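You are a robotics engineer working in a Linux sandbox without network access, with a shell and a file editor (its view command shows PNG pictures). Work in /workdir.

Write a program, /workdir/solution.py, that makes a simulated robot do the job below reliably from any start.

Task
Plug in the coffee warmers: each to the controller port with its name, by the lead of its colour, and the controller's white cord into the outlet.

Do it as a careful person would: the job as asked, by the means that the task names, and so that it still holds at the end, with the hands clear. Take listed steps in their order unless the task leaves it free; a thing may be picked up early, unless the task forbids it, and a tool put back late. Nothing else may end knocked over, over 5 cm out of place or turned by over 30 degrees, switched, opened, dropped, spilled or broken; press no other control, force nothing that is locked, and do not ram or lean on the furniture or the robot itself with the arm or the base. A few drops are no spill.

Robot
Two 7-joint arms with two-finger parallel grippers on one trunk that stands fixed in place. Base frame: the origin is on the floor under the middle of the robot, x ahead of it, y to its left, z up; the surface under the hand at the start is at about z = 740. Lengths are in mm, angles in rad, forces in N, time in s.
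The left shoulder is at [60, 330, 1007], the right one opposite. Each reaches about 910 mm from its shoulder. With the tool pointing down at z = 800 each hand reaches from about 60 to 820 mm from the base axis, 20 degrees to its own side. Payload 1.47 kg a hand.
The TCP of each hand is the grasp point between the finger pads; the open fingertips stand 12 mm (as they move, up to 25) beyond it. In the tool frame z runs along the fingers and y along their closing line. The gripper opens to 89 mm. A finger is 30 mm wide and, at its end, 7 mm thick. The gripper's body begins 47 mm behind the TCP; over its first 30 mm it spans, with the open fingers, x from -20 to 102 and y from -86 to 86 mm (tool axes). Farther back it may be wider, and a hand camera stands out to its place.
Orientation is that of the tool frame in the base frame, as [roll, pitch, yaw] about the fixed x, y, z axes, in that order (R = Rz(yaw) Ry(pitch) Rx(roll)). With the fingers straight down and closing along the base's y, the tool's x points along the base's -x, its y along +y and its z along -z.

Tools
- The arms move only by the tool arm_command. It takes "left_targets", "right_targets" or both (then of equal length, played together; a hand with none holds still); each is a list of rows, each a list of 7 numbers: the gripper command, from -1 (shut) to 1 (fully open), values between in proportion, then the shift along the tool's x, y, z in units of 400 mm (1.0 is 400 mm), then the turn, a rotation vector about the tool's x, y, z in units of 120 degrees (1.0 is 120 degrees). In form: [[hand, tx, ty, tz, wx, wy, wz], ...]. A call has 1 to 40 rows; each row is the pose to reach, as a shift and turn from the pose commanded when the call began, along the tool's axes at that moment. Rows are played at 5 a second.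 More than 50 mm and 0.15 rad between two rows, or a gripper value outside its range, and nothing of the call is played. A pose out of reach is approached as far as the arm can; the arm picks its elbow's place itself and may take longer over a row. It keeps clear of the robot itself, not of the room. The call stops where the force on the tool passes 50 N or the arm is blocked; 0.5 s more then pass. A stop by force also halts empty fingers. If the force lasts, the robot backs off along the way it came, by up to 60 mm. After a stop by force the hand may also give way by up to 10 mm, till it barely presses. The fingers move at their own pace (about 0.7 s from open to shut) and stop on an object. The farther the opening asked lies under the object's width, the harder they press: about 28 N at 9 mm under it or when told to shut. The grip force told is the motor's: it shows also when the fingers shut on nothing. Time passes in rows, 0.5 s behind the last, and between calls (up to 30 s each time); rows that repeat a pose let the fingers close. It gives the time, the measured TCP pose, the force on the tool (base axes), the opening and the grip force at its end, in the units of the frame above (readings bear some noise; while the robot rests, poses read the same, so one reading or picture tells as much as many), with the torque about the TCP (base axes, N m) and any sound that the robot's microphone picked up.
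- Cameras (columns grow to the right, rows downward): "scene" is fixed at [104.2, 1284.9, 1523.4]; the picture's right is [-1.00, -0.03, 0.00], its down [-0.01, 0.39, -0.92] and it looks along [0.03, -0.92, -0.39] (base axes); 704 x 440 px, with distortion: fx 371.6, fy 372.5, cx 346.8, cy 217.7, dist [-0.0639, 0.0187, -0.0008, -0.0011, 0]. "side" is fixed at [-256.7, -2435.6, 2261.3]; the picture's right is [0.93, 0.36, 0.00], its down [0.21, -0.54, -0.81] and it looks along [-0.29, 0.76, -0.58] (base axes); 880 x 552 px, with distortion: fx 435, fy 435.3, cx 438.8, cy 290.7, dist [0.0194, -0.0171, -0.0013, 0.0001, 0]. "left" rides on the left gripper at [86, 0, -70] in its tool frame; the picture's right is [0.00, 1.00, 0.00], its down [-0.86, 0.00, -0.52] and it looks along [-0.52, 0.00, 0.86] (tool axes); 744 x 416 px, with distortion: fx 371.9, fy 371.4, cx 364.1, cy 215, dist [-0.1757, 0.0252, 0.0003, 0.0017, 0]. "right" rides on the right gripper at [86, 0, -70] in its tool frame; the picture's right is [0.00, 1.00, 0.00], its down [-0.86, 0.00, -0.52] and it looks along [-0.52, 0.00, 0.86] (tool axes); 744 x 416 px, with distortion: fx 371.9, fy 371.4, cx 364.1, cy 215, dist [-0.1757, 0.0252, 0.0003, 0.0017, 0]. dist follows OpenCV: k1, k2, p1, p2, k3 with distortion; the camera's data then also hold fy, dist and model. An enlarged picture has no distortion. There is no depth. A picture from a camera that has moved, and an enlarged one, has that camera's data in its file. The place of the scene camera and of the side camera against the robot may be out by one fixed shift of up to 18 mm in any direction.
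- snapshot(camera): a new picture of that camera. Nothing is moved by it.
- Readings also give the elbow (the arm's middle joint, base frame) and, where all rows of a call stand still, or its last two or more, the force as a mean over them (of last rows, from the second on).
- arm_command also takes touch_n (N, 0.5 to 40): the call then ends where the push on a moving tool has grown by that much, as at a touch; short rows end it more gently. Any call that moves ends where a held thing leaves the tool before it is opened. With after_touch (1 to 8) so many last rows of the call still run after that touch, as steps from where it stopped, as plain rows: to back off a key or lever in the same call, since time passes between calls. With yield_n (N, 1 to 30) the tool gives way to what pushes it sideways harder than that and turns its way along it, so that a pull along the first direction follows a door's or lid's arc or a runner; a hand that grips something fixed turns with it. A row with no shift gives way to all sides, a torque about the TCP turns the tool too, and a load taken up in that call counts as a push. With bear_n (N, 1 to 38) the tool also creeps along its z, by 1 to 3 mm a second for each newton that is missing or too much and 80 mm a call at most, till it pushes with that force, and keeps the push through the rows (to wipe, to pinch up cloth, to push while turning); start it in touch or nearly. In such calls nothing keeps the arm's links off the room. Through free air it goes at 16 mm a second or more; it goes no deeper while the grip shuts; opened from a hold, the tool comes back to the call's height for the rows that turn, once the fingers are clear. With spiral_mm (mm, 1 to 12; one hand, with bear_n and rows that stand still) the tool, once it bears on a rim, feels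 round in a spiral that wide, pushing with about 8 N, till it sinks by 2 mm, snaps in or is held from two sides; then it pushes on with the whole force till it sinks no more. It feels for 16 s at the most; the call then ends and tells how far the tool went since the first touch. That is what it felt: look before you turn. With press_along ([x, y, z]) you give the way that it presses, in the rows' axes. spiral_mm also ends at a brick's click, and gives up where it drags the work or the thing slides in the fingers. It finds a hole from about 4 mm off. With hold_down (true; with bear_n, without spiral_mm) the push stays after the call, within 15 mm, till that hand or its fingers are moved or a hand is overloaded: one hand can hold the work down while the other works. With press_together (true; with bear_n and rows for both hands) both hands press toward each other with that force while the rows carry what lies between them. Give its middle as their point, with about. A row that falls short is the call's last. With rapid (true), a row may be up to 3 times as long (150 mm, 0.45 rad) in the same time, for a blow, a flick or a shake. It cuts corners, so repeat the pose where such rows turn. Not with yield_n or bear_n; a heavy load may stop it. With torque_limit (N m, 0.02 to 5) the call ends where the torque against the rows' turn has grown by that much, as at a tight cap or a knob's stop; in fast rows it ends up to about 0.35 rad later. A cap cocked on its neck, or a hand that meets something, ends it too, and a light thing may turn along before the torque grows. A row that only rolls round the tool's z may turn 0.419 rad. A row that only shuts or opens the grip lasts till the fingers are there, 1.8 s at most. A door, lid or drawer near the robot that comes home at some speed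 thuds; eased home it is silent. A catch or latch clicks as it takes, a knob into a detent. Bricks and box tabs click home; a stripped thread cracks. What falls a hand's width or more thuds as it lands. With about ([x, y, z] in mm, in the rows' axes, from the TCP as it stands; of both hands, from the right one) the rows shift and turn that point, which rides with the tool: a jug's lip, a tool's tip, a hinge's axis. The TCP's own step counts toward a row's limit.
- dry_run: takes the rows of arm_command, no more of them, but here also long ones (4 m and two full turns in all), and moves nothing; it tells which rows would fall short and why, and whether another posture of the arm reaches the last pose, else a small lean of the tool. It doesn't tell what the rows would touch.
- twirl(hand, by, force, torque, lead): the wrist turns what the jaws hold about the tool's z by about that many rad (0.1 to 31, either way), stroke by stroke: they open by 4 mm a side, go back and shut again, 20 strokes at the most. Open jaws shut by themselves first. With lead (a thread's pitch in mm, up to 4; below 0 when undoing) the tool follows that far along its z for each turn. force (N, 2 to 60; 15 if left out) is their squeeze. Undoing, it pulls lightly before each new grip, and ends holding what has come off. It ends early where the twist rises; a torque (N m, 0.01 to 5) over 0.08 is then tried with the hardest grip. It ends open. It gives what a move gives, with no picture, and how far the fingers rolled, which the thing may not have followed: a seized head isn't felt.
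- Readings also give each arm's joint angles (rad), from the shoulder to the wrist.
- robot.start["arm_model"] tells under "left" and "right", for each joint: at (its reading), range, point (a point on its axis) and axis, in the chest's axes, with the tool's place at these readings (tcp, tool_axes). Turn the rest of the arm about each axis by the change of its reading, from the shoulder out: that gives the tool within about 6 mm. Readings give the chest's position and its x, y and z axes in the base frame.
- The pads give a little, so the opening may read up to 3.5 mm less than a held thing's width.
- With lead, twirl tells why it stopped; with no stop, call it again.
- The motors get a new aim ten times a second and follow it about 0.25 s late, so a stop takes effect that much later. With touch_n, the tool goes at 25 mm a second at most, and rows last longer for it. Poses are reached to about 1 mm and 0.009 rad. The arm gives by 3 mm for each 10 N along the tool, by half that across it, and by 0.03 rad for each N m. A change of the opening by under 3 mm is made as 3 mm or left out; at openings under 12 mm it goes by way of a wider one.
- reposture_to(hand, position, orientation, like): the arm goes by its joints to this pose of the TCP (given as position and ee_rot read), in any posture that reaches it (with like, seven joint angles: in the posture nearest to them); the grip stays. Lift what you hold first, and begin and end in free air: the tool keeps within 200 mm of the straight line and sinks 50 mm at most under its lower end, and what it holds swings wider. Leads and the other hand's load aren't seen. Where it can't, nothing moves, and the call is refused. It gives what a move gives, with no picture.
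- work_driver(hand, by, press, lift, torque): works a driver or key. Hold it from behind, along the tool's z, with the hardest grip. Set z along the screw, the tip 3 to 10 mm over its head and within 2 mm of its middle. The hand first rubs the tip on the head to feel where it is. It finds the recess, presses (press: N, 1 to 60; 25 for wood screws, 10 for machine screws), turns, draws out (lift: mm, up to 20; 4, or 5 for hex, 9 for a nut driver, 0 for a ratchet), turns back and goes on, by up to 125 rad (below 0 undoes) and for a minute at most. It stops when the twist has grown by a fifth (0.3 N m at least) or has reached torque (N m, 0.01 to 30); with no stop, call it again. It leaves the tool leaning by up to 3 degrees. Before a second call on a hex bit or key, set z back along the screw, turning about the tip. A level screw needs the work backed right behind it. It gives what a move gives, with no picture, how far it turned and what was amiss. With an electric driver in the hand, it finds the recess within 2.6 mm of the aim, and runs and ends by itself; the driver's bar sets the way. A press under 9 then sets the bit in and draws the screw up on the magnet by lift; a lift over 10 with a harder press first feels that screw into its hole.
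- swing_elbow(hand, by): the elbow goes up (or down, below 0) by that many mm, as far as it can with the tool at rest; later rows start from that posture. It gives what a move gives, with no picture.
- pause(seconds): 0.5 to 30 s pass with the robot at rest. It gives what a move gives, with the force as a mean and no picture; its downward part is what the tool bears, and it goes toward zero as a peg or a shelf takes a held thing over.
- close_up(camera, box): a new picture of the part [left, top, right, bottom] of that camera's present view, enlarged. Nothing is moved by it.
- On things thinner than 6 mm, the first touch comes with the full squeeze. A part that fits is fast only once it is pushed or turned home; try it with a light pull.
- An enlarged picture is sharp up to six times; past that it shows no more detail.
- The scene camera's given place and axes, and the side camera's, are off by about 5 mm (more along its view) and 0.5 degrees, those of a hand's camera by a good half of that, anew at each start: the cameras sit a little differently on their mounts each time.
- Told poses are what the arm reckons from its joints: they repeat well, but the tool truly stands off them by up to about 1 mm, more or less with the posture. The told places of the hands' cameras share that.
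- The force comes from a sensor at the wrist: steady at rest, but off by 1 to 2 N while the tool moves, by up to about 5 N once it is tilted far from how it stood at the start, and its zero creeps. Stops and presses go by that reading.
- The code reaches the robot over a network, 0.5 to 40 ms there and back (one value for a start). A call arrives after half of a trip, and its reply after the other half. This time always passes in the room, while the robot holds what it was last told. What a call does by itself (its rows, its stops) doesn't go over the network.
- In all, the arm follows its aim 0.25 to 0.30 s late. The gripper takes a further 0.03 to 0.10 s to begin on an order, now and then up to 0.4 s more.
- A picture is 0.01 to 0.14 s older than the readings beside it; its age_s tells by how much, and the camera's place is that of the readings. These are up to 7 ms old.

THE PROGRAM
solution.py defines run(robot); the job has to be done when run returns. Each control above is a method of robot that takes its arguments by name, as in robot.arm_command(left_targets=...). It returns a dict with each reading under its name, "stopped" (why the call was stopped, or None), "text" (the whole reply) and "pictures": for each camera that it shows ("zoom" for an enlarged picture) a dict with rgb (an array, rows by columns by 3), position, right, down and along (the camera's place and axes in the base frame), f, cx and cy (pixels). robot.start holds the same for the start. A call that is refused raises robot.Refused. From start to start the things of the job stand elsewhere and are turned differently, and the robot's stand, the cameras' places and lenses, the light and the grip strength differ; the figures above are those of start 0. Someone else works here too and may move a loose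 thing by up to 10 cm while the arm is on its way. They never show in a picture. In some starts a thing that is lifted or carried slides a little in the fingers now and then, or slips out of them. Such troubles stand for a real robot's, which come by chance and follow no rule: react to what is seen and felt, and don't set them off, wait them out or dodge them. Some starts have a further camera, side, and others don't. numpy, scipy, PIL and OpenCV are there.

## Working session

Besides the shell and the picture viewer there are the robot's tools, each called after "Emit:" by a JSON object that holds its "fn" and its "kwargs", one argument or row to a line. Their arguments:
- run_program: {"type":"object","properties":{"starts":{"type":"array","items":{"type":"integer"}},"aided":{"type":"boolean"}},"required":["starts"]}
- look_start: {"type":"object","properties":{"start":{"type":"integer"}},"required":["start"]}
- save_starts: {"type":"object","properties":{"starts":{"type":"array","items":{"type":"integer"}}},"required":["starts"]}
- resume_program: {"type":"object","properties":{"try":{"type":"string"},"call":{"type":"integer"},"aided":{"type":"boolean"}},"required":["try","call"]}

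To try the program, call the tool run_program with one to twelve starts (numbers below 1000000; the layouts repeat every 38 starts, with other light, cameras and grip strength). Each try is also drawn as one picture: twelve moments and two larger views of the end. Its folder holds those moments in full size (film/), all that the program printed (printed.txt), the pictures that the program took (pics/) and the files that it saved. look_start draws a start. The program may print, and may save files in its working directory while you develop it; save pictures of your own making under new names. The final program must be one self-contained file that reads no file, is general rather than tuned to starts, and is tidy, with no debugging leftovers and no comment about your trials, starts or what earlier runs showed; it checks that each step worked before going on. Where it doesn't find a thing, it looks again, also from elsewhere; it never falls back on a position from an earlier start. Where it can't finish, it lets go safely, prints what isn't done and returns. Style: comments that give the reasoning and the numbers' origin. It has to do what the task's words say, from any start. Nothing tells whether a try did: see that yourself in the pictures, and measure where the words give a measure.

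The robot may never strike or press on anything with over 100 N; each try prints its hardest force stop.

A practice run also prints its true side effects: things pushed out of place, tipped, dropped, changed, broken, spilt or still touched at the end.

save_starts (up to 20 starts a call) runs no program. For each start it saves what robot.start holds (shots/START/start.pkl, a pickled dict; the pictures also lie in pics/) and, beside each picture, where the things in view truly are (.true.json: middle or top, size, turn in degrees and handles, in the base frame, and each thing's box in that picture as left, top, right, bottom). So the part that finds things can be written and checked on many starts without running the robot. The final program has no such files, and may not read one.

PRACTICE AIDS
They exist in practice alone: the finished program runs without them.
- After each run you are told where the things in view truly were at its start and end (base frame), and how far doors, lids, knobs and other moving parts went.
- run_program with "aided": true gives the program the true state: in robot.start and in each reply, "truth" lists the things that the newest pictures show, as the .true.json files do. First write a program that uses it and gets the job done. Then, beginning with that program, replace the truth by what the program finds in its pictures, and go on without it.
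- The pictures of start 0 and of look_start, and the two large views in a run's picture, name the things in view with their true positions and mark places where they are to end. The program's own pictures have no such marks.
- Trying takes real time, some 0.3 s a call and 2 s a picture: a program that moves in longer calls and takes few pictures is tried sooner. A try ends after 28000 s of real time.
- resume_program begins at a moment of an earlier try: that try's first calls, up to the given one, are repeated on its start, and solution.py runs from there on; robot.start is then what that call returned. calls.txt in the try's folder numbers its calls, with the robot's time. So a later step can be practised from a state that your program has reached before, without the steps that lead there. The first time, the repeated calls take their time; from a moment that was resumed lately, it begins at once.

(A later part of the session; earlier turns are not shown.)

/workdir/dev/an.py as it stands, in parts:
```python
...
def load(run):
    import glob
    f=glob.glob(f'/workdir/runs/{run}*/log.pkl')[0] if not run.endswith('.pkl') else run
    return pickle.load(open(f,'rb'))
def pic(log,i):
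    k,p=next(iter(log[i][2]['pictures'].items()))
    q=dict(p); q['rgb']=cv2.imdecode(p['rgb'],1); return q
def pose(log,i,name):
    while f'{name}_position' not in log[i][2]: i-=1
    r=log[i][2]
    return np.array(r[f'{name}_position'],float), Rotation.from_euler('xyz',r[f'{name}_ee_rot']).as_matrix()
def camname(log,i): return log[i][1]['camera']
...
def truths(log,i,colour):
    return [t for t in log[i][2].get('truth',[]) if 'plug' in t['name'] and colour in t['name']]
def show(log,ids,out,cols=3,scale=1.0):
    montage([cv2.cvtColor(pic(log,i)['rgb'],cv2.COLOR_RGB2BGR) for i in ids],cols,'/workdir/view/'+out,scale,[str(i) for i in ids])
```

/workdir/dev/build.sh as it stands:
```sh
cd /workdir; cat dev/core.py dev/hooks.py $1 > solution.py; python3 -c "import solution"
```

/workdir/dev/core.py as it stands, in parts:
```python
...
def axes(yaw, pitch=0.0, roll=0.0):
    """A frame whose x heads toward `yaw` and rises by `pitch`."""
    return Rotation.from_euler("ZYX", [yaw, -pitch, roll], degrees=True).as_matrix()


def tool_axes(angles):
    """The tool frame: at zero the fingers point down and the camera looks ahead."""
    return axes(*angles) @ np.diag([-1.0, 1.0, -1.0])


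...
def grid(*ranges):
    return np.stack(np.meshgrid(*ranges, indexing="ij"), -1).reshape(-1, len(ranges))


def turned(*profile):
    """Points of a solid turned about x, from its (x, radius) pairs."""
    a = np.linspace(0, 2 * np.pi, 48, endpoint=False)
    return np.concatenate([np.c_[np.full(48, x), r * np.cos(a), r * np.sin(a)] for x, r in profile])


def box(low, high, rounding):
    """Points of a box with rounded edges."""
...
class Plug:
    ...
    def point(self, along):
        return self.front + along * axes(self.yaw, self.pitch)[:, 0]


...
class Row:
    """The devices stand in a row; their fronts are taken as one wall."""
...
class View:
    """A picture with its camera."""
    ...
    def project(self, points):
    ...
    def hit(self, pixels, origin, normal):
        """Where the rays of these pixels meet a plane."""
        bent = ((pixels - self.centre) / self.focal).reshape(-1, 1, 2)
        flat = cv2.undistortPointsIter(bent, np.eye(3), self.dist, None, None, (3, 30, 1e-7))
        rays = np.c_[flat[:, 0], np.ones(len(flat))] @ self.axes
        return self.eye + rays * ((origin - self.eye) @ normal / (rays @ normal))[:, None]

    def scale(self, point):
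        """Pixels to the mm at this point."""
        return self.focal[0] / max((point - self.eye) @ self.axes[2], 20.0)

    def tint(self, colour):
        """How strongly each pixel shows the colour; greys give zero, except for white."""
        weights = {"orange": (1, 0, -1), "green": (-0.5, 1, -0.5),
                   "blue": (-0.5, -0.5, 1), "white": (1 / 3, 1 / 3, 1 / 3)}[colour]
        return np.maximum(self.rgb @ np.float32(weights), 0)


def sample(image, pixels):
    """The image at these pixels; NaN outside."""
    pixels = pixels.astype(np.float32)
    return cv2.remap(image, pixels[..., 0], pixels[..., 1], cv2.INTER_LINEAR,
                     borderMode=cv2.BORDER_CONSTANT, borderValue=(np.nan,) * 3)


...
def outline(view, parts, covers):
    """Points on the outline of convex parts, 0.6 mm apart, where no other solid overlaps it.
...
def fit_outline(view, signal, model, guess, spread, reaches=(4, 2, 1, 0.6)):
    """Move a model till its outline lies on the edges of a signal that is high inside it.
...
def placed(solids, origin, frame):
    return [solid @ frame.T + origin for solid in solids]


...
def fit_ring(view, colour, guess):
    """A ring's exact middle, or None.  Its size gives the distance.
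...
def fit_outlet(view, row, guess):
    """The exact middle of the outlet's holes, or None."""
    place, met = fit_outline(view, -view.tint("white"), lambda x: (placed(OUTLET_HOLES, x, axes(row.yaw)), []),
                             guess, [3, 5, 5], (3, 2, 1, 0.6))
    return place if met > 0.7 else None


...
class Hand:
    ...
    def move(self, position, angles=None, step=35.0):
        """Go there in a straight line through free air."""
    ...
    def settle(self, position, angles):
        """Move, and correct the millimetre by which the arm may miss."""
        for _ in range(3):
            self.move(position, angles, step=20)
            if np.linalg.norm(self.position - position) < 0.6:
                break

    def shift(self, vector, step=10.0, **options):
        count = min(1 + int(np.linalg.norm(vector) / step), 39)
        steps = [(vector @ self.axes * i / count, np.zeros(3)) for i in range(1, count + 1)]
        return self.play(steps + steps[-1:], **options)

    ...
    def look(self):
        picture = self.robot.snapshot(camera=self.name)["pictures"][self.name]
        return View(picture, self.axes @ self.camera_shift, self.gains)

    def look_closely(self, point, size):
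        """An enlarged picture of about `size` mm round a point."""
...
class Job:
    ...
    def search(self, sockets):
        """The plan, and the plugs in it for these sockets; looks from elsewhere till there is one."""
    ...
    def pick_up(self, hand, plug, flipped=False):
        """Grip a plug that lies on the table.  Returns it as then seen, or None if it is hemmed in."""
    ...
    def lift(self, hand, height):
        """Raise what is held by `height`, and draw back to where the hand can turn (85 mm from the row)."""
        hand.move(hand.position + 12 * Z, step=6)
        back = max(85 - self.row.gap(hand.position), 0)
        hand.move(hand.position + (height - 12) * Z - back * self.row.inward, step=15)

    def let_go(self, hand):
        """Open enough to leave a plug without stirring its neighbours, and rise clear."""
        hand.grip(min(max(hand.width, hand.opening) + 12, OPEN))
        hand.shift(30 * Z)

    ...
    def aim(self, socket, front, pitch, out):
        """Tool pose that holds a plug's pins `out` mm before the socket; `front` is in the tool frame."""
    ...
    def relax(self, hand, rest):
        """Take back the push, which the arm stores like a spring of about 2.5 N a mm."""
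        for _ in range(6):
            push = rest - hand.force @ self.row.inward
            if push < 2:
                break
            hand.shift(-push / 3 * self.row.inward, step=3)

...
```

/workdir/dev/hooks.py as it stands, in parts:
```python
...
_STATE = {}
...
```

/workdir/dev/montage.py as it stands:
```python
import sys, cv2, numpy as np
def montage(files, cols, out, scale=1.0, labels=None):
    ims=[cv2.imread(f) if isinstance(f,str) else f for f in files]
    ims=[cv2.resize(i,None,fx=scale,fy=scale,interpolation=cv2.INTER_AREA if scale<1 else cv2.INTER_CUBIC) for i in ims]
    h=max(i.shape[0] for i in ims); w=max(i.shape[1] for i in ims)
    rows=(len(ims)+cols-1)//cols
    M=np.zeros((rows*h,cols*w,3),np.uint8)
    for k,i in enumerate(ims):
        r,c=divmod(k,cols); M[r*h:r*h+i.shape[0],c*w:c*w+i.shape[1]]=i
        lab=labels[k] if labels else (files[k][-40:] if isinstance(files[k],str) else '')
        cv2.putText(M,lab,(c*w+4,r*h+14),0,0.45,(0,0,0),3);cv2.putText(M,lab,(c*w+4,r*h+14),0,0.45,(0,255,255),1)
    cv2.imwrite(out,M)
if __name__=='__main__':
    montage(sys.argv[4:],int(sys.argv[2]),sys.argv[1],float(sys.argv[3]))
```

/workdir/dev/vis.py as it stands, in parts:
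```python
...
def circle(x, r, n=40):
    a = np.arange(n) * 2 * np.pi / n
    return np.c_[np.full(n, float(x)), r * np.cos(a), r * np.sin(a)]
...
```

View /workdir/view/a.png

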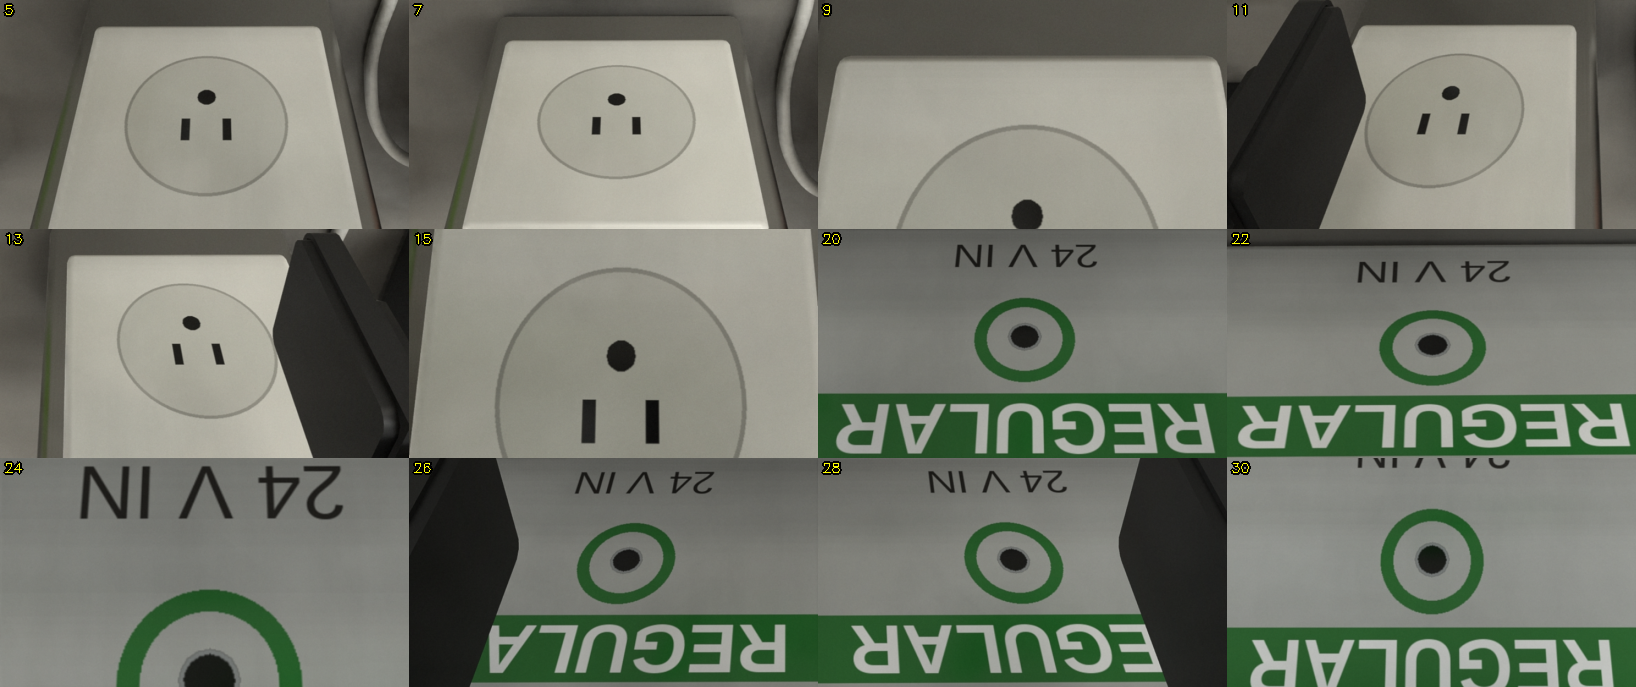

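```bash
cd /workdir && cat > /tmp/a.py <<'EOF'
from an import *
L=load('008')
sh={'left':np.array([1.4,1,-2.6]),'right':np.array([3.8,1.9,-.3])}
def V(i):
    n=camname(L,i); P,A=pose(L,i,n); return View(pic(L,i),A@sh[n],np.ones(3))
def tri(vs,px):
    f=lambda x:np.concatenate([(v.project(x)-p)/v.scale(x) for v,p in zip(vs,px)])
    r=least_squares(f,vs[0].hit(px[0],np.array([700,0,0.]),X)[0]); return r.x,np.abs(r.fun).max()
# outlet holes
ids=[5,7,11,13,15]; vs=[V(i) for i in ids]
row=Row(np.array([700,0,740.]),0)
pts=[]
for v in vs:
    g=v.rgb.mean(2); n,lab,st,c=cv2.connectedComponentsWithStats(np.uint8(g<100))
    k=[j for j in range(1,n) if 100<st[j,4]<4000 and 200<c[j,0]<520 and 100<c[j,1]<400]
    k=sorted(k,key=lambda j:c[j,1]); k=[k[0]]+sorted(k[1:3],key=lambda j:c[j,0]); pts.append(c[k])
for j in range(3): print(tri(vs,[p[j] for p in pts]), tri(vs[:4],[p[j] for p in pts[:4]]))
for v in vs:
    print('holes',fit_outlet(v,row,np.array([699,-274,808.])), 'disc', fit_outline(v,-v.tint('white'),lambda x:([turned((0,25.4))+x],[]),[699,-274,811],[10]*3,(6,4,2,1,.6)))
ids=[20,22,26,28,30]; vs=[V(i) for i in ids]
for v in vs: print('ring',fit_ring(v,'green',np.array([699,475,780.])))
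pts=[]
for v in vs:
    p=fit_ring(v,'green',np.array([699,475,780.])); pts.append(v.project(p))
print(tri(vs,pts),tri(vs[:4],pts[:4]))
pts=[]
for v in vs:
    g=v.rgb.max(2); n,lab,st,c=cv2.connectedComponentsWithStats(np.uint8(g<60))
    m=v.project(np.array([699,475,780.])); j=min([j for j in range(1,n) if st[j,4]>300],key=lambda j:np.linalg.norm(c[j]-m)); pts.append(c[j])
print('hole',tri(vs,pts),tri(vs[:4],pts[:4]))
EOF
dev/py /tmp/a.py
```

```text
(array([ 698.49, -273.55,  802.48]), np.float64(0.49110086156107796)) (array([ 697.91, -273.67,  803.02]), np.float64(0.23034683107527193))
(array([ 698.54, -279.95,  814.41]), np.float64(0.497915727234077)) (array([ 697.97, -280.04,  814.89]), np.float64(0.2352318376826083))
(array([ 698.39, -267.28,  814.5 ]), np.float64(0.4940208903974499)) (array([ 697.78, -267.42,  815.02]), np.float64(0.2119400278670448))
holes [ 697.56 -273.97  809.19] disc (array([ 699.08, -273.94,  809.93]), np.float64(1.0))
holes [ 697.94 -273.59  808.76] disc (array([ 699.12, -273.57,  809.5 ]), np.float64(1.0))
holes [ 698.15 -273.68  809.02] disc (array([ 699.76, -274.08,  809.72]), np.float64(1.0))
holes [ 697.34 -273.84  809.27] disc (array([ 698.7 , -273.47,  810.13]), np.float64(0.9641434262948207))
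holes [ 697.24 -273.16  808.55] disc (array([ 699.16, -273.08,  810.15]), np.float64(0.6183745583038869))
ring [697.07 475.24 781.45]
ring [697.17 475.24 782.22]
ring [697.35 475.9  781.66]
ring [697.33 474.86 781.35]
ring [696.15 474.81 780.26]
(array([699.81, 475.18, 779.4 ]), np.float64(0.3873979838987091)) (array([699.37, 475.28, 779.81]), np.float64(0.19134550041076093))
hole (array([699.41, 475.18, 779.44]), np.float64(0.3848830120305197)) (array([698.96, 475.28, 779.86]), np.float64(0.18520722291081956))
```

```bash
cd /workdir && cat > /tmp/x.py <<'EOF'
def _tr(h,c='white'):
    h.look(); t=min([t for t in _STATE['truth'] if 'plug' in t['name'] and c in t['name']],key=lambda t:np.linalg.norm(t['centre']-h.position)); return t['centre'],t['tilt'],t['yaw']
def _go(s):
    h=s.right; k=s.sockets[-1]; k.place=np.array([698.3,-273.7,808.6])
    plan,plugs=s.search([k]); plug=s.pick_up(h,plugs[k])
    front=(plug.front-h.position)@h.axes; print('front',front,h.width,h.position); front[1]=0
    h.look_closely(plug.point(-15),70)
    s.lift(h,60)
    h.move(*s.aim(k,front,0,25),step=15); h.look_closely(h.position+h.axes@front-15*X,70); print(h.position,_tr(h))
    h.settle(*s.aim(k,front,0,4))
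    p0=s.aim(k,front,0,0)[0]; rest=h.force.copy(); h.sounds=''
    for i in range(22):
        h.shift(2.0*X,step=1.5)
        print(np.round(h.position-p0,1),np.round(h.force-rest,1),h.sounds,_tr(h) if i%3==0 else '')
        if 'snap' in h.sounds or rest[0]-h.force[0]>40: break
    print(_tr(h)); s.relax(h,rest[0]); s.let_go(h); print(_tr(h)); h.look_closely(k.place,90)
Job.run=_go
EOF
dev/py dev/resume.py 007 329 /tmp/x.py
```

```text
007_start0 329
```

Emit:
{"fn": "resume_program", "kwargs": {
  "try": "007_start0",
  "call": 329,
  "aided": true
}}

```text
start 0: the program ran to its end; ended at 588 s after 56 calls; force stops 0; side effects: none; picture: runs/009_start0/film.png
truly, at the start (base frame, mm): green lead middle [573.0, 193.0, 743.0]; green plug middle [573.0, 507.0, 746.0], turned -6.0 degrees; green plug middle [573.0, -121.0, 746.0], turned -172.0 degrees; orange lead middle [445.0, 160.0, 743.0]; orange plug middle [473.0, 474.0, 746.0], turned -20.0 degrees; orange plug middle [419.0, -155.0, 746.0], turned 177.0 degrees; blue lead middle [626.0, 155.0, 743.0]; blue plug middle [647.0, 466.0, 746.0], turned -12.0 degrees; blue plug middle [607.0, -156.0, 746.0], turned 180.0 degrees; white mains cord middle [625.0, -221.0, 746.0]; white mains plug middle [608.0, -289.0, 754.0], turned -86.0 degrees
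truly, at the end (base frame, mm): green lead middle [540.0, 222.0, 749.0]; green plug middle [613.0, 477.0, 746.0], turned -66.0 degrees; green plug middle [684.0, 8.0, 780.0], turned 144.0 degrees; orange lead middle [559.0, 94.0, 758.0]; orange plug middle [684.0, 315.0, 780.0], turned 10.0 degrees; orange plug middle [684.0, -128.0, 780.0], turned -57.0 degrees; blue lead middle [554.0, 97.0, 754.0]; blue plug middle [684.0, 155.0, 779.0], turned 58.0 degrees; blue plug middle [684.0, -60.0, 780.0], turned -2.0 degrees; white mains cord middle [645.0, -212.0, 765.0]; white mains plug middle [675.0, -275.0, 807.0], turned -90.0 degrees; catch pan middle [647.0, -425.0, 751.0], turned -90.0 degrees; clear hopper middle [796.0, -425.0, 793.0], turned -90.0 degrees; red knob middle [535.0, -485.0, 754.0], turned -90.0 degrees; wheel housing middle [655.0, -565.0, 760.0], turned -90.0 degrees; hopper cover middle [785.0, -555.0, 755.0], turned -90.0 degrees
    [fit 7] [ 618.4 -286.7  754.1] yaw 4.7 pitch 0.4 met 0.98 err [-1.6  1.3  0. ] true tilt 90 yaw -86.0
    [touch 10] -0.6 angles [ 4.7  0.  -0. ]
front [-21.67898132  -0.14846906  11.35738815] 28.0 [ 596.7 -288.4  765.4]
[ 631.7 -273.8  819.5] ([642.0, -274.0, 806.0], 91, -90.0)
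[-2.   0.  -0.3] [0.  0.2 0.3]  ([665.0, -274.0, 806.0], 91, -90.0)
[ 0.1 -0.1 -0.1] [0.3 0.4 0.3]  
[ 0.9 -0.1  0.1] [-2.9  0.   1.9]  
[1.  0.  0.2] [-7.6 -0.3  3.9]  ([668.0, -274.0, 806.0], 91, -90.0)
[1.1 0.  0.4] [-13.   -0.9   6. ]  
[1.2 0.  0.5] [-18.3  -1.4   7.9]  
[1.1 0.3 0.8] [-23.3  -1.7   9.7]  ([668.0, -274.0, 807.0], 90, -90.0)
[ 1.7  0.4 -0.5] [-26.3  -2.2   9.2]  
[ 2.3  0.4 -2. ] [-27.4  -2.3   8.3]  
[ 3.7  0.4 -4.4] [-29.4  -2.3   6.6]  ([667.0, -274.0, 803.0], 97, -90.0)
[11.  -0.2 -0.6] [-16.3  -2.4   6. ]  
[11.  -0.2 -0.6] [-22.2  -2.9   8. ]  
[11.3 -0.2 -0.5] [-26.7  -3.4  10. ]  ([675.0, -275.0, 807.0], 95, -90.0)
[12.  -0.4 -0.5] [-31.8  -3.9  12.2]  
[12.3 -0.4 -0.5] [-34.4  -4.1  12.9]  
[13.5 -0.4 -1. ] [-36.   -3.1  13. ]  ([675.0, -275.0, 807.0], 94, -90.0)
[15.4 -0.2 -1.3] [-36.4  -4.   11.7]  
[17.1 -0.2 -1.9] [-36.3  -3.7  11.9]  
[18.6 -0.4 -2.3] [-36.8  -3.8  11.2]  ([675.0, -275.0, 807.0], 94, -90.0)
[21.  -0.5 -2.9] [-35.6  -3.5   9.6]  
[22.4 -0.4 -3.3] [-37.   -3.9  10.1]  
[23.7 -0.4 -3.5] [-37.4  -4.    9.5]  ([675.0, -275.0, 807.0], 94, -90.0)
([675.0, -275.0, 807.0], 94, -90.0)
([675.0, -275.0, 807.0], 94, -90.0)
[cpu] 1 pics 16
```

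```bash
cd /workdir && cat > /tmp/a.py <<'EOF'
from an import *
L=load('009')
ids=[i for i,l in enumerate(L) if l[0]=='close_up']; print(ids)
show(L,ids+[ids[-1]-1],'a.png',2,1.0)
for i,l in enumerate(L):
    if l[0]=='arm_command' and i>12: print(i,l[2]['right_position'],l[2]['right_ee_rot'],l[2]['right_ft_force'],l[2]['right_wrist_torque'],l[2]['right_grip_width'],l[2]['right_finger_force'])
print(truths(L,ids[1],'white'))
EOF
dev/py /tmp/a.py
```

```text
[12, 16, 56]
13 [595.9, -288.9, 777.0] [3.14, 0.002, -3.056] [0.1, -0.6, -0.4] [0.08, 0.0, 0.0] 28.0 27.5
14 [596.3, -288.2, 824.9] [3.14, 0.002, -3.056] [0.0, -0.6, -0.4] [0.07, -0.02, 0.0] 28.0 27.9
15 [631.7, -273.8, 819.5] [3.138, 0.0, -3.14] [-0.2, -0.7, -0.3] [0.07, -0.01, 0.01] 28.0 27.7
18 [652.6, -274.4, 820.3] [-3.137, 0.002, 3.136] [-0.2, -0.9, -0.3] [0.11, -0.02, 0.01] 28.0 27.4
19 [652.4, -273.8, 819.9] [3.138, 0.002, -3.138] [-0.2, -1.0, -0.6] [0.12, -0.01, 0.02] 28.0 27.7
20 [654.6, -273.7, 819.7] [3.138, 0.002, -3.138] [-0.2, -0.8, -0.3] [0.09, -0.01, 0.03] 28.0 28.1
22 [656.7, -273.8, 819.9] [3.138, 0.002, -3.138] [0.1, -0.6, -0.3] [0.07, 0.03, 0.02] 28.0 28.6
23 [657.5, -273.8, 820.1] [3.14, -0.003, -3.138] [-3.1, -1.0, 1.3] [0.07, 0.02, 0.0] 28.0 28.2
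24 [657.6, -273.7, 820.2] [3.14, -0.007, -3.138] [-7.8, -1.3, 3.3] [0.04, 0.04, -0.02] 28.0 27.3
26 [657.7, -273.7, 820.4] [3.14, -0.01, -3.138] [-13.2, -1.9, 5.4] [0.05, 0.05, -0.04] 28.0 27.9
27 [657.8, -273.7, 820.5] [-3.141, -0.014, -3.14] [-18.5, -2.4, 7.3] [0.02, 0.11, -0.06] 28.0 28.2
28 [657.7, -273.4, 820.8] [3.142, -0.019, -3.14] [-23.5, -2.7, 9.1] [0.01, 0.13, -0.08] 28.0 27.6
30 [658.3, -273.3, 819.5] [-3.14, -0.023, -3.14] [-26.5, -3.2, 8.6] [0.02, 0.17, -0.09] 28.0 27.7
31 [658.9, -273.3, 818.0] [-3.14, -0.028, -3.14] [-27.6, -3.3, 7.7] [0.01, 0.19, -0.09] 28.0 27.5
32 [660.3, -273.3, 815.6] [-3.14, -0.032, -3.14] [-29.6, -3.3, 6.0] [0.01, 0.19, -0.1] 28.0 27.6
34 [667.6, -273.9, 819.4] [-3.142, -0.023, -3.141] [-16.5, -3.4, 5.4] [0.03, 0.37, -0.09] 28.0 27.4
35 [667.6, -273.9, 819.4] [-3.142, -0.024, -3.141] [-22.4, -3.9, 7.4] [0.04, 0.26, -0.12] 28.0 28.0
36 [667.9, -273.9, 819.5] [-3.14, -0.028, 3.141] [-26.9, -4.4, 9.4] [0.05, 0.3, -0.11] 28.0 27.6
38 [668.6, -274.1, 819.5] [-3.14, -0.033, -3.141] [-32.0, -4.9, 11.6] [0.03, 0.37, -0.12] 28.0 27.9
39 [668.9, -274.1, 819.5] [-3.14, -0.038, -3.141] [-34.6, -5.1, 12.3] [0.04, 0.47, -0.12] 28.0 28.4
40 [670.1, -274.1, 819.0] [-3.14, -0.045, -3.142] [-36.2, -4.1, 12.4] [0.04, 0.66, -0.15] 28.0 27.7
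42 [672.0, -273.9, 818.7] [-3.14, -0.049, 3.142] [-36.6, -5.0, 11.1] [0.06, 0.69, -0.13] 28.0 28.0
43 [673.7, -273.9, 818.1] [-3.14, -0.049, 3.142] [-36.5, -4.7, 11.3] [0.0, 0.69, -0.13] 28.0 27.5
44 [675.2, -274.1, 817.7] [-3.14, -0.051, -3.14] [-37.0, -4.8, 10.6] [0.04, 0.7, -0.1] 28.0 27.9
46 [677.6, -274.2, 817.1] [-3.14, -0.052, -3.14] [-35.8, -4.5, 9.0] [0.02, 0.76, -0.1] 28.0 28.0
47 [679.0, -274.1, 816.7] [-3.14, -0.054, -3.14] [-37.2, -4.9, 9.5] [0.07, 0.77, -0.09] 28.0 27.8
48 [680.3, -274.1, 816.5] [-3.14, -0.054, -3.14] [-37.6, -5.0, 8.9] [0.08, 0.78, -0.09] 28.0 27.3
51 [679.9, -274.1, 816.6] [3.14, -0.028, -3.14] [-7.8, -2.6, -0.9] [0.12, 0.54, -0.01] 28.0 28.2
52 [679.5, -274.0, 816.6] [3.138, -0.019, -3.14] [-1.9, -2.8, -6.0] [0.12, 0.4, -0.02] 28.0 27.7
53 [679.4, -274.0, 816.6] [3.138, -0.019, -3.14] [-0.2, -0.8, 0.0] [0.1, -0.04, 0.01] 40.0 0.1
54 [681.2, -273.4, 850.9] [3.138, -0.002, -3.14] [-0.2, -0.9, -0.1] [0.11, -0.04, 0.0] 40.0 0.0
[{'name': 'white mains plug', 'centre': [642.0, -274.0, 806.0], 'size': [28.0, 28.0, 65.0], 'yaw': -90.0, 'tilt': 91, 'foot_top_z': [791.0, 821.0]}]
```

View /workdir/view/a.png

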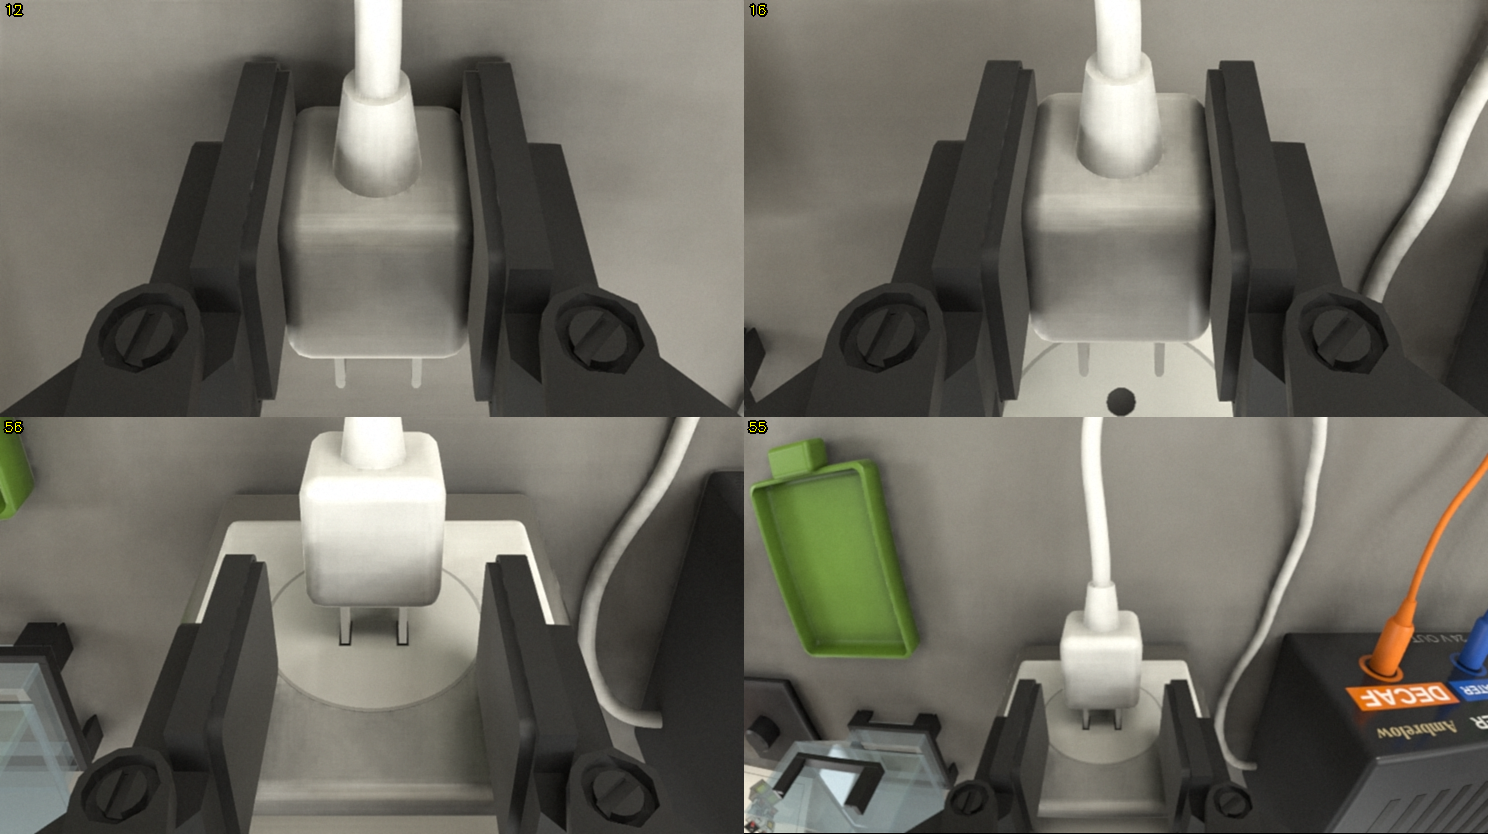

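```bash
cd /workdir && sed -i 's/k.place=np.array(\[698.3,-273.7,808.6\])/k.place=np.array([698.3,-274.0,812.0])/' /tmp/x.py && dev/py dev/resume.py 007 329 /tmp/x.py; tail -3 runs/009_start0/calls.txt; head -3 runs/009_start0/calls.txt
```

```text
007_start0 329
383 588.1 s arm_command
384 588.1 s snapshot
385 588.1 s close_up
1 1.9 s arm_command
2 1.9 s snapshot
3 3.9 s arm_command
```

Emit:
{"fn": "resume_program", "kwargs": {
  "try": "007_start0",
  "call": 329,
  "aided": true
}}

```text
start 0: the program ran to its end; ended at 580 s after 47 calls; force stops 0; side effects: none; picture: runs/010_start0/film.png
truly, at the start (base frame, mm): green lead middle [573.0, 193.0, 743.0]; green plug middle [573.0, 507.0, 746.0], turned -6.0 degrees; green plug middle [573.0, -121.0, 746.0], turned -172.0 degrees; orange lead middle [445.0, 160.0, 743.0]; orange plug middle [473.0, 474.0, 746.0], turned -20.0 degrees; orange plug middle [419.0, -155.0, 746.0], turned 177.0 degrees; blue lead middle [626.0, 155.0, 743.0]; blue plug middle [647.0, 466.0, 746.0], turned -12.0 degrees; blue plug middle [607.0, -156.0, 746.0], turned 180.0 degrees; white mains cord middle [625.0, -221.0, 746.0]; white mains plug middle [608.0, -289.0, 754.0], turned -86.0 degrees
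truly, at the end (base frame, mm): green lead middle [540.0, 222.0, 749.0]; green plug middle [613.0, 477.0, 746.0], turned -66.0 degrees; green plug middle [684.0, 8.0, 780.0], turned 144.0 degrees; orange lead middle [559.0, 94.0, 758.0]; orange plug middle [684.0, 315.0, 780.0], turned 10.0 degrees; orange plug middle [684.0, -128.0, 780.0], turned -57.0 degrees; blue lead middle [554.0, 97.0, 754.0]; blue plug middle [684.0, 155.0, 779.0], turned 58.0 degrees; blue plug middle [684.0, -60.0, 780.0], turned -2.0 degrees; white mains cord middle [649.0, -214.0, 770.0]; white mains plug middle [687.0, -275.0, 809.0], turned -90.0 degrees; catch pan middle [647.0, -425.0, 751.0], turned -90.0 degrees; clear hopper middle [796.0, -425.0, 793.0], turned -90.0 degrees; red knob middle [535.0, -485.0, 754.0], turned -90.0 degrees; wheel housing middle [655.0, -565.0, 760.0], turned -90.0 degrees; hopper cover middle [785.0, -555.0, 755.0], turned -90.0 degrees
    [fit 7] [ 618.7 -286.7  754.5] yaw 4.6 pitch 0.4 met 1.00 err [-1.2  1.3  0.4] true tilt 90 yaw -86.0
    [touch 9] -0.4 angles [ 4.6  0.  -0. ]
front [-21.68252751   0.20809011  11.07156537] 28.0 [ 597.1 -288.7  765.5]
[ 631.8 -274.1  823. ] ([643.0, -275.0, 812.0], 90, -90.0)
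[-1.4 -0.3  0.4] [ 0.  -0.3 -0.2]  ([666.0, -275.0, 812.0], 90, -90.0)
[ 0.3 -0.5 -0.2] [-0.8 -0.1 -0.7]  
[ 1.7 -0.6 -1.3] [-2.  -0.4 -2.2]  
[ 3.6 -0.1 -2.3] [-2.3  0.  -4.4]  ([671.0, -275.0, 809.0], 90, -90.0)
[ 5.5 -0.2 -2.1] [-4.   0.  -4.7]  
[ 7.2 -0.2 -2.1] [-3.9 -0.2 -5.1]  
[ 8.4 -0.4 -2.2] [-6.5 -0.6 -3.8]  ([676.0, -275.0, 809.0], 90, -90.0)
[ 9.4  0.  -2.1] [-8.9 -0.7 -2.9]  
[11.8 -0.2 -2.1] [-8.1 -0.8 -2.8]  
[12.9 -0.2 -2.3] [-11.2  -1.1  -1.5]  ([680.0, -275.0, 809.0], 90, -90.0)
[13.6 -0.3 -1.9] [-13.9  -1.3  -0.6]  
[14.1 -0.3 -1.9] [-18.7  -1.6   0.7]  
[15.  -0.1 -2.1] [-20.2  -1.8   0.9]  ([682.0, -275.0, 809.0], 89, -90.0)
[15.8 -0.1 -2. ] [-24.1  -2.1   2.5]  
[16.6 -0.2 -2.5] [-26.3  -2.3   2.3]  
[20.6 -0.2 -2.8] [-21.3  -1.9   0.6] heard: snap ([687.0, -275.0, 809.0], 90, -90.0)
([687.0, -275.0, 809.0], 90, -90.0)
([687.0, -275.0, 809.0], 90, -90.0)
[cpu] 1 pics 14
```

```bash
cd /workdir && cat > /tmp/a.py <<'EOF'
from an import *
L=load('007')
ims=[]
for i in (51,126,154,209):
    rgb=pic(L,i)['rgb'][40:340,290:460].astype(np.float32)
    ims.append(cv2.cvtColor(np.uint8(255*(rgb/255)**0.5),cv2.COLOR_RGB2BGR))
    b=cv2.GaussianBlur(rgb,(0,0),1.0)
    l=np.log(b+8); g=np.sqrt((cv2.Sobel(l,-1,1,0)**2+cv2.Sobel(l,-1,0,1)**2).sum(2))
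    ims.append(cv2.cvtColor(np.uint8(np.clip(g*200,0,255)),cv2.COLOR_GRAY2BGR))
montage(ims,4,'/workdir/view/a.png',2.0)
EOF
dev/py /tmp/a.py
```

```text
(no output)
```

View /workdir/view/a.png

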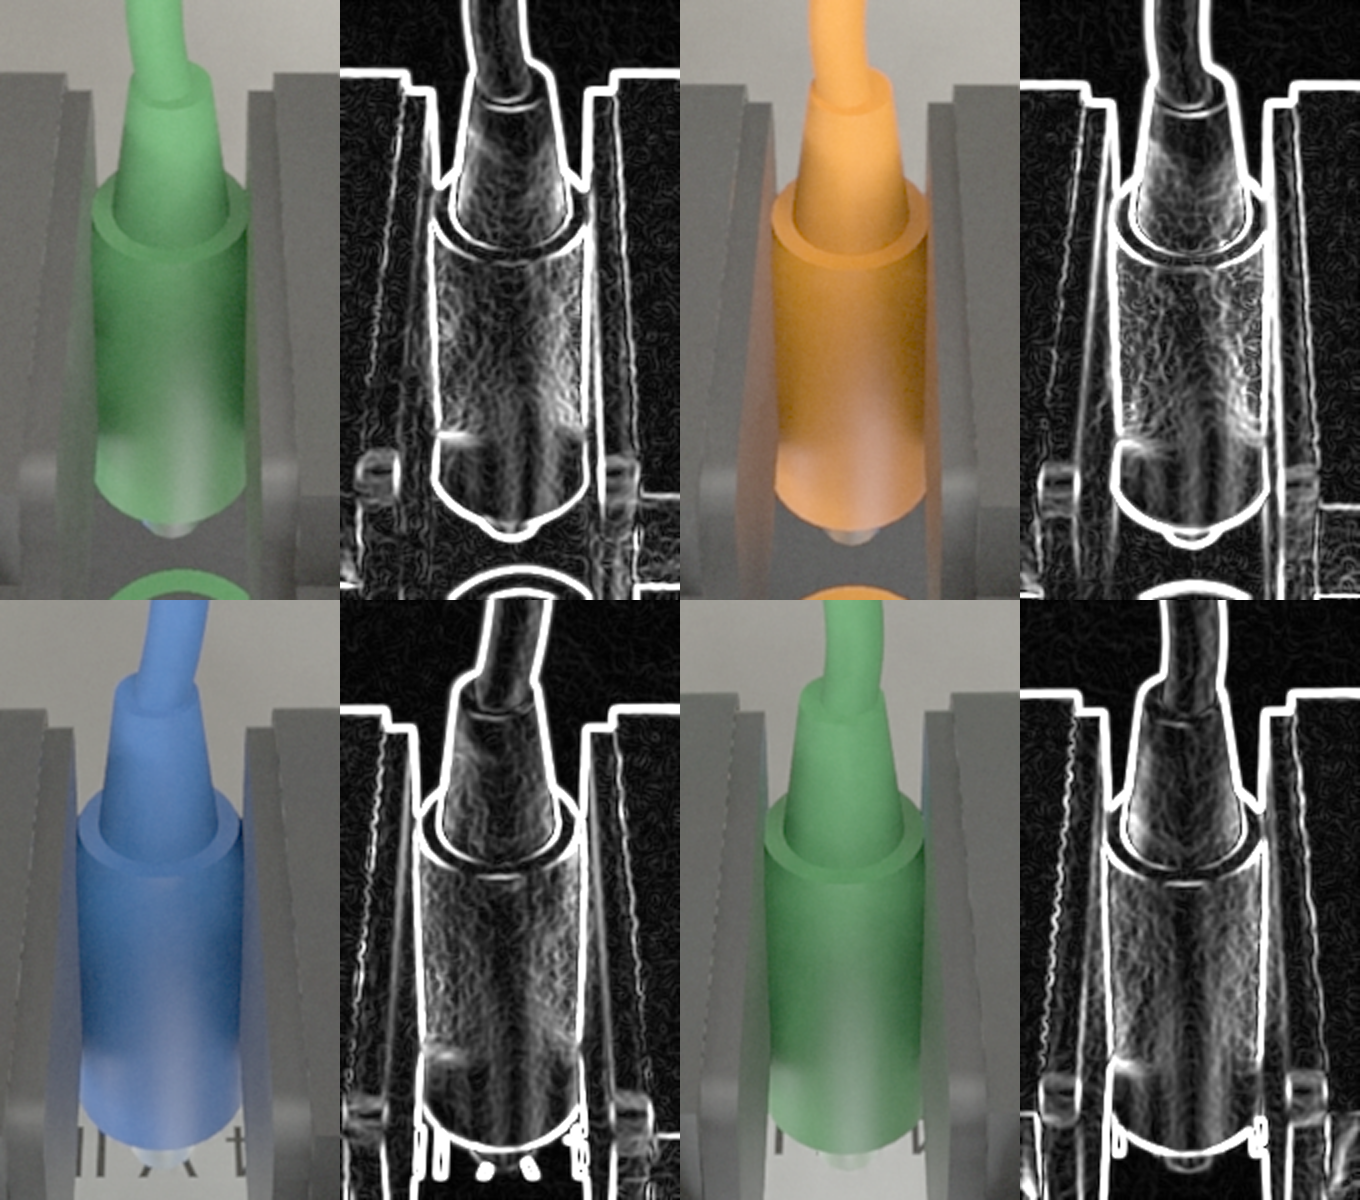

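```bash
cd /workdir && cat > dev/held.py <<'EOF'
from an import *
from scipy.optimize import minimize
def barrel(R=7,Lb=28,r1=5.1,r2=3.6,Lr=41,rp=2.75,Lp=9.5):
    return [turned((Lp,rp),(0,rp)),turned((0,R),(-Lb,R)),turned((-Lb,R)),turned((-Lb,r1),(-Lr,r2)),turned((-Lr,r2)),turned((-Lr,2.7),(-Lr-10,4))]
def mains(H=14,W=14,Lb=30,rd=3.8,r1=6.5,r2=4.8,Lr=44,dz=2,Lp=17,zt=9,zb=3):
    return [box([0,-7.1,zb],[Lp,-5.6,zt],.5),box([0,5.6,zb],[Lp,7.1,zt],.5),box([-Lb,-W,-H],[0,W,H],rd),turned((-Lb,r1),(-Lr,r2))+dz*Z,turned((-Lr,r2))+dz*Z,turned((-Lr,3.5),(-Lr-10,4.5))+dz*Z]
def edges(view,layers,front,frame):
    W=placed(layers,front,frame); P=[];N=[]
    for k in range(len(layers)-1):
        a,b,s,n=outline(view,W[k:k+1],W[k+1:]); P.append(layers[k][a]+(layers[k][b]-layers[k][a])*s[:,None]); N.append(n)
    return np.concatenate(P),np.concatenate(N)
def grads(view,blur,log=True):
    im=cv2.GaussianBlur(view.rgb,(0,0),blur)
    if log: im=np.log(im+8)
    return [cv2.Sobel(im,-1,*d)/8*blur for d in ((1,0),(0,1))]
def score(view,G,pts,N):
    px=view.project(pts)
    if px.ndim==2: px=px[None]
    g=np.nan_to_num(sample(G[0],px)*N[:,0,None]+sample(G[1],px)*N[:,1,None])
    return np.sqrt(np.linalg.norm(g,axis=-1)).mean(-1)
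def posed(P,x):
    x=np.atleast_2d(x); c,s=np.cos(np.radians(x[:,2:3])),np.sin(np.radians(x[:,2:3]))
    px,pz=P[:,0]+15,P[:,2]
    return np.stack([x[:,0:1]+c*px-s*pz-15,P[:,1]+x[:,3:4]+0*c,x[:,1:2]+s*px+c*pz],-1)
def fit(view,layers,front,frame):
    P,N=edges(view,layers,front,frame); x=np.zeros(4)
    for blur,step,n in ((3,(.7,.7,2,.5),(9,9,7,1)),(1.5,(.25,.25,.7,.2),(5,5,4,1)),(1.,(.1,.1,.3,.1),(5,5,4,1))):
        G=grads(view,blur); xs=x+grid(*[np.arange(-k,k+1)*s for s,k in zip(step,n)])
        sc=score(view,G,posed(P,xs)@frame.T+front,N); x=xs[sc.argmax()]
    return x,sc.max()
EOF
cat > /tmp/a.py <<'EOF'
from held import *
import time
L=load('007')
sh={'left':np.array([1.4,1,-2.6]),'right':np.array([3.8,1.9,-.3])}
D=[]
for i,c in [(51,'green'),(100,'blue'),(126,'orange'),(154,'blue'),(184,'orange'),(209,'green'),(227,'green'),(243,'green'),(259,'green'),(276,'green')]:
    n=camname(L,i); P,A=pose(L,i,n); v=View(pic(L,i),A@sh[n],np.ones(3)); F=A@tool_axes((0,0,0))
    t=min(truths(L,i,c),key=lambda t:np.linalg.norm(t['centre']-P))
    fr=P+F@[22,0,-19]
    t0=time.time(); x,sc=fit(v,barrel(),fr,F); print(i,x,round(sc,3),'truth',(np.array(t['centre'])+[16,0,0]-fr)@F,round(time.time()-t0,2))
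    D.append((v,fr,F,x))
# refine the sizes
d=np.array([7,28,5.1,3.6,41,2.75,9.5])
Gs=[grads(v,1.) for v,*_ in D]
for it in range(3):
    def cost(d):
        tot=0
        for (v,fr,F,x),G in zip(D,Gs):
            f2=fr+F@[x[0],x[3],x[1]]; P,N=edges(v,barrel(*d),f2,F); tot-=score(v,G,posed(P,x)@F.T+fr,N)[0]
        return tot/len(D)
    for k in range(7):
        c=[(cost(d+np.eye(7)[k]*e),e) for e in np.arange(-6,7)*(0.07 if d[k]<8 else 0.15)]; d[k]+=min(c)[1]
    print(d,cost(d))
    D=[(v,fr,F,fit(v,barrel(*d),fr,F)[0]) for v,fr,F,x in D]
    print(np.array([x for *_,x in D]).T)
ims=[]
for v,fr,F,x in D[:6]:
    im=cv2.cvtColor(np.uint8(255*(v.rgb/255)**.5),cv2.COLOR_RGB2BGR); im=cv2.resize(im,None,fx=2,fy=2)
    P,N=edges(v,barrel(*d),fr+F@[x[0],x[3],x[1]],F)
    for p in v.project(posed(P,x)[0]@F.T+fr): cv2.circle(im,tuple(np.int32((p*2+.5)*16)),16,(0,0,255),-1,cv2.LINE_AA,4)
    ims.append(im[80:680,620:880])
montage(ims,6,'/workdir/view/a.png')
EOF
dev/py /tmp/a.py
```

```text
51 [ 7.95 -7.35  8.   -0.1 ] 0.35 truth [ 1.72  0.02 -0.4 ] 0.83
100 [ 7.95 -5.7  -3.4   0.3 ] 0.308 truth [ 1.44 -0.32 -0.15] 0.54
126 [ 8.05 -8.05  8.3  -0.2 ] 0.401 truth [ 0.52 -0.75 -0.3 ] 0.56
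154 [ 5.95 -7.95 -3.3   0.6 ] 0.339 truth [ 1.46  0.57 -2.85] 0.55
184 [ 8.05 -8.05  7.9   0.1 ] 0.356 truth [0.2  0.42 0.5 ] 0.57
209 [ 8.05 -7.35 -0.    0.1 ] 0.305 truth [-0.1   0.39  0.4 ] 0.55
227 [ 8.05 -7.25 -0.    0.3 ] 0.302 truth [0.36 0.07 0.26] 0.55
243 [ 8.05 -6.65  2.    0.3 ] 0.3 truth [1.54 0.1  0.55] 0.67
259 [ 8.05 -7.1   2.    0.3 ] 0.305 truth [ 0.5  -0.23 -0.2 ] 0.53
276 [ 7.95 -7.35  1.3   0.3 ] 0.307 truth [ 0.26  0.53 -0.14] 0.53
[ 6.72 28.    5.03  3.46 41.75  2.33  8.6 ] -0.35782670087384894
[[ 7.35  7.35  6.55  5.25  8.05  7.35  7.35  8.05  8.05  7.35]
 [-5.7  -4.95 -5.1  -7.6  -7.8  -7.8  -7.55 -7.15 -7.6  -7.55]
 [ 0.   -1.8  -1.8  -0.2   8.1   7.3   6.8   7.    7.3   7.4 ]
 [-0.2   0.2  -0.2   0.6   0.1   0.2   0.3   0.4   0.4   0.4 ]]
[ 6.65 28.    4.96  3.25 42.05  1.91  8.6 ] -0.3962833392785907
[[ 7.25  7.8   6.6   4.55  7.55  7.1   6.65  8.05  7.85  5.95]
 [-6.55 -6.85 -6.5  -7.85 -7.3  -7.45 -6.85 -7.1  -7.35 -6.3 ]
 [ 7.3   7.7   7.6   5.7   7.7   7.3   6.7   7.    7.3   6.4 ]
 [-0.2   0.1  -0.3   0.6   0.1   0.2   0.3   0.4   0.4   0.4 ]]
[ 6.65 28.    4.89  3.11 42.05  1.49  7.7 ] -0.43437040293577295
[[ 6.65  6.95  6.6   4.55  7.    6.35  5.95  7.3   6.65  5.95]
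 [-6.05 -6.1  -6.5  -7.85 -6.85 -6.8  -6.2  -6.5  -6.3  -6.3 ]
 [ 7.    7.1   7.6   5.7   7.4   6.7   6.    6.3   6.4   6.4 ]
 [-0.2   0.2  -0.3   0.6   0.1   0.2   0.3   0.4   0.4   0.4 ]]
```

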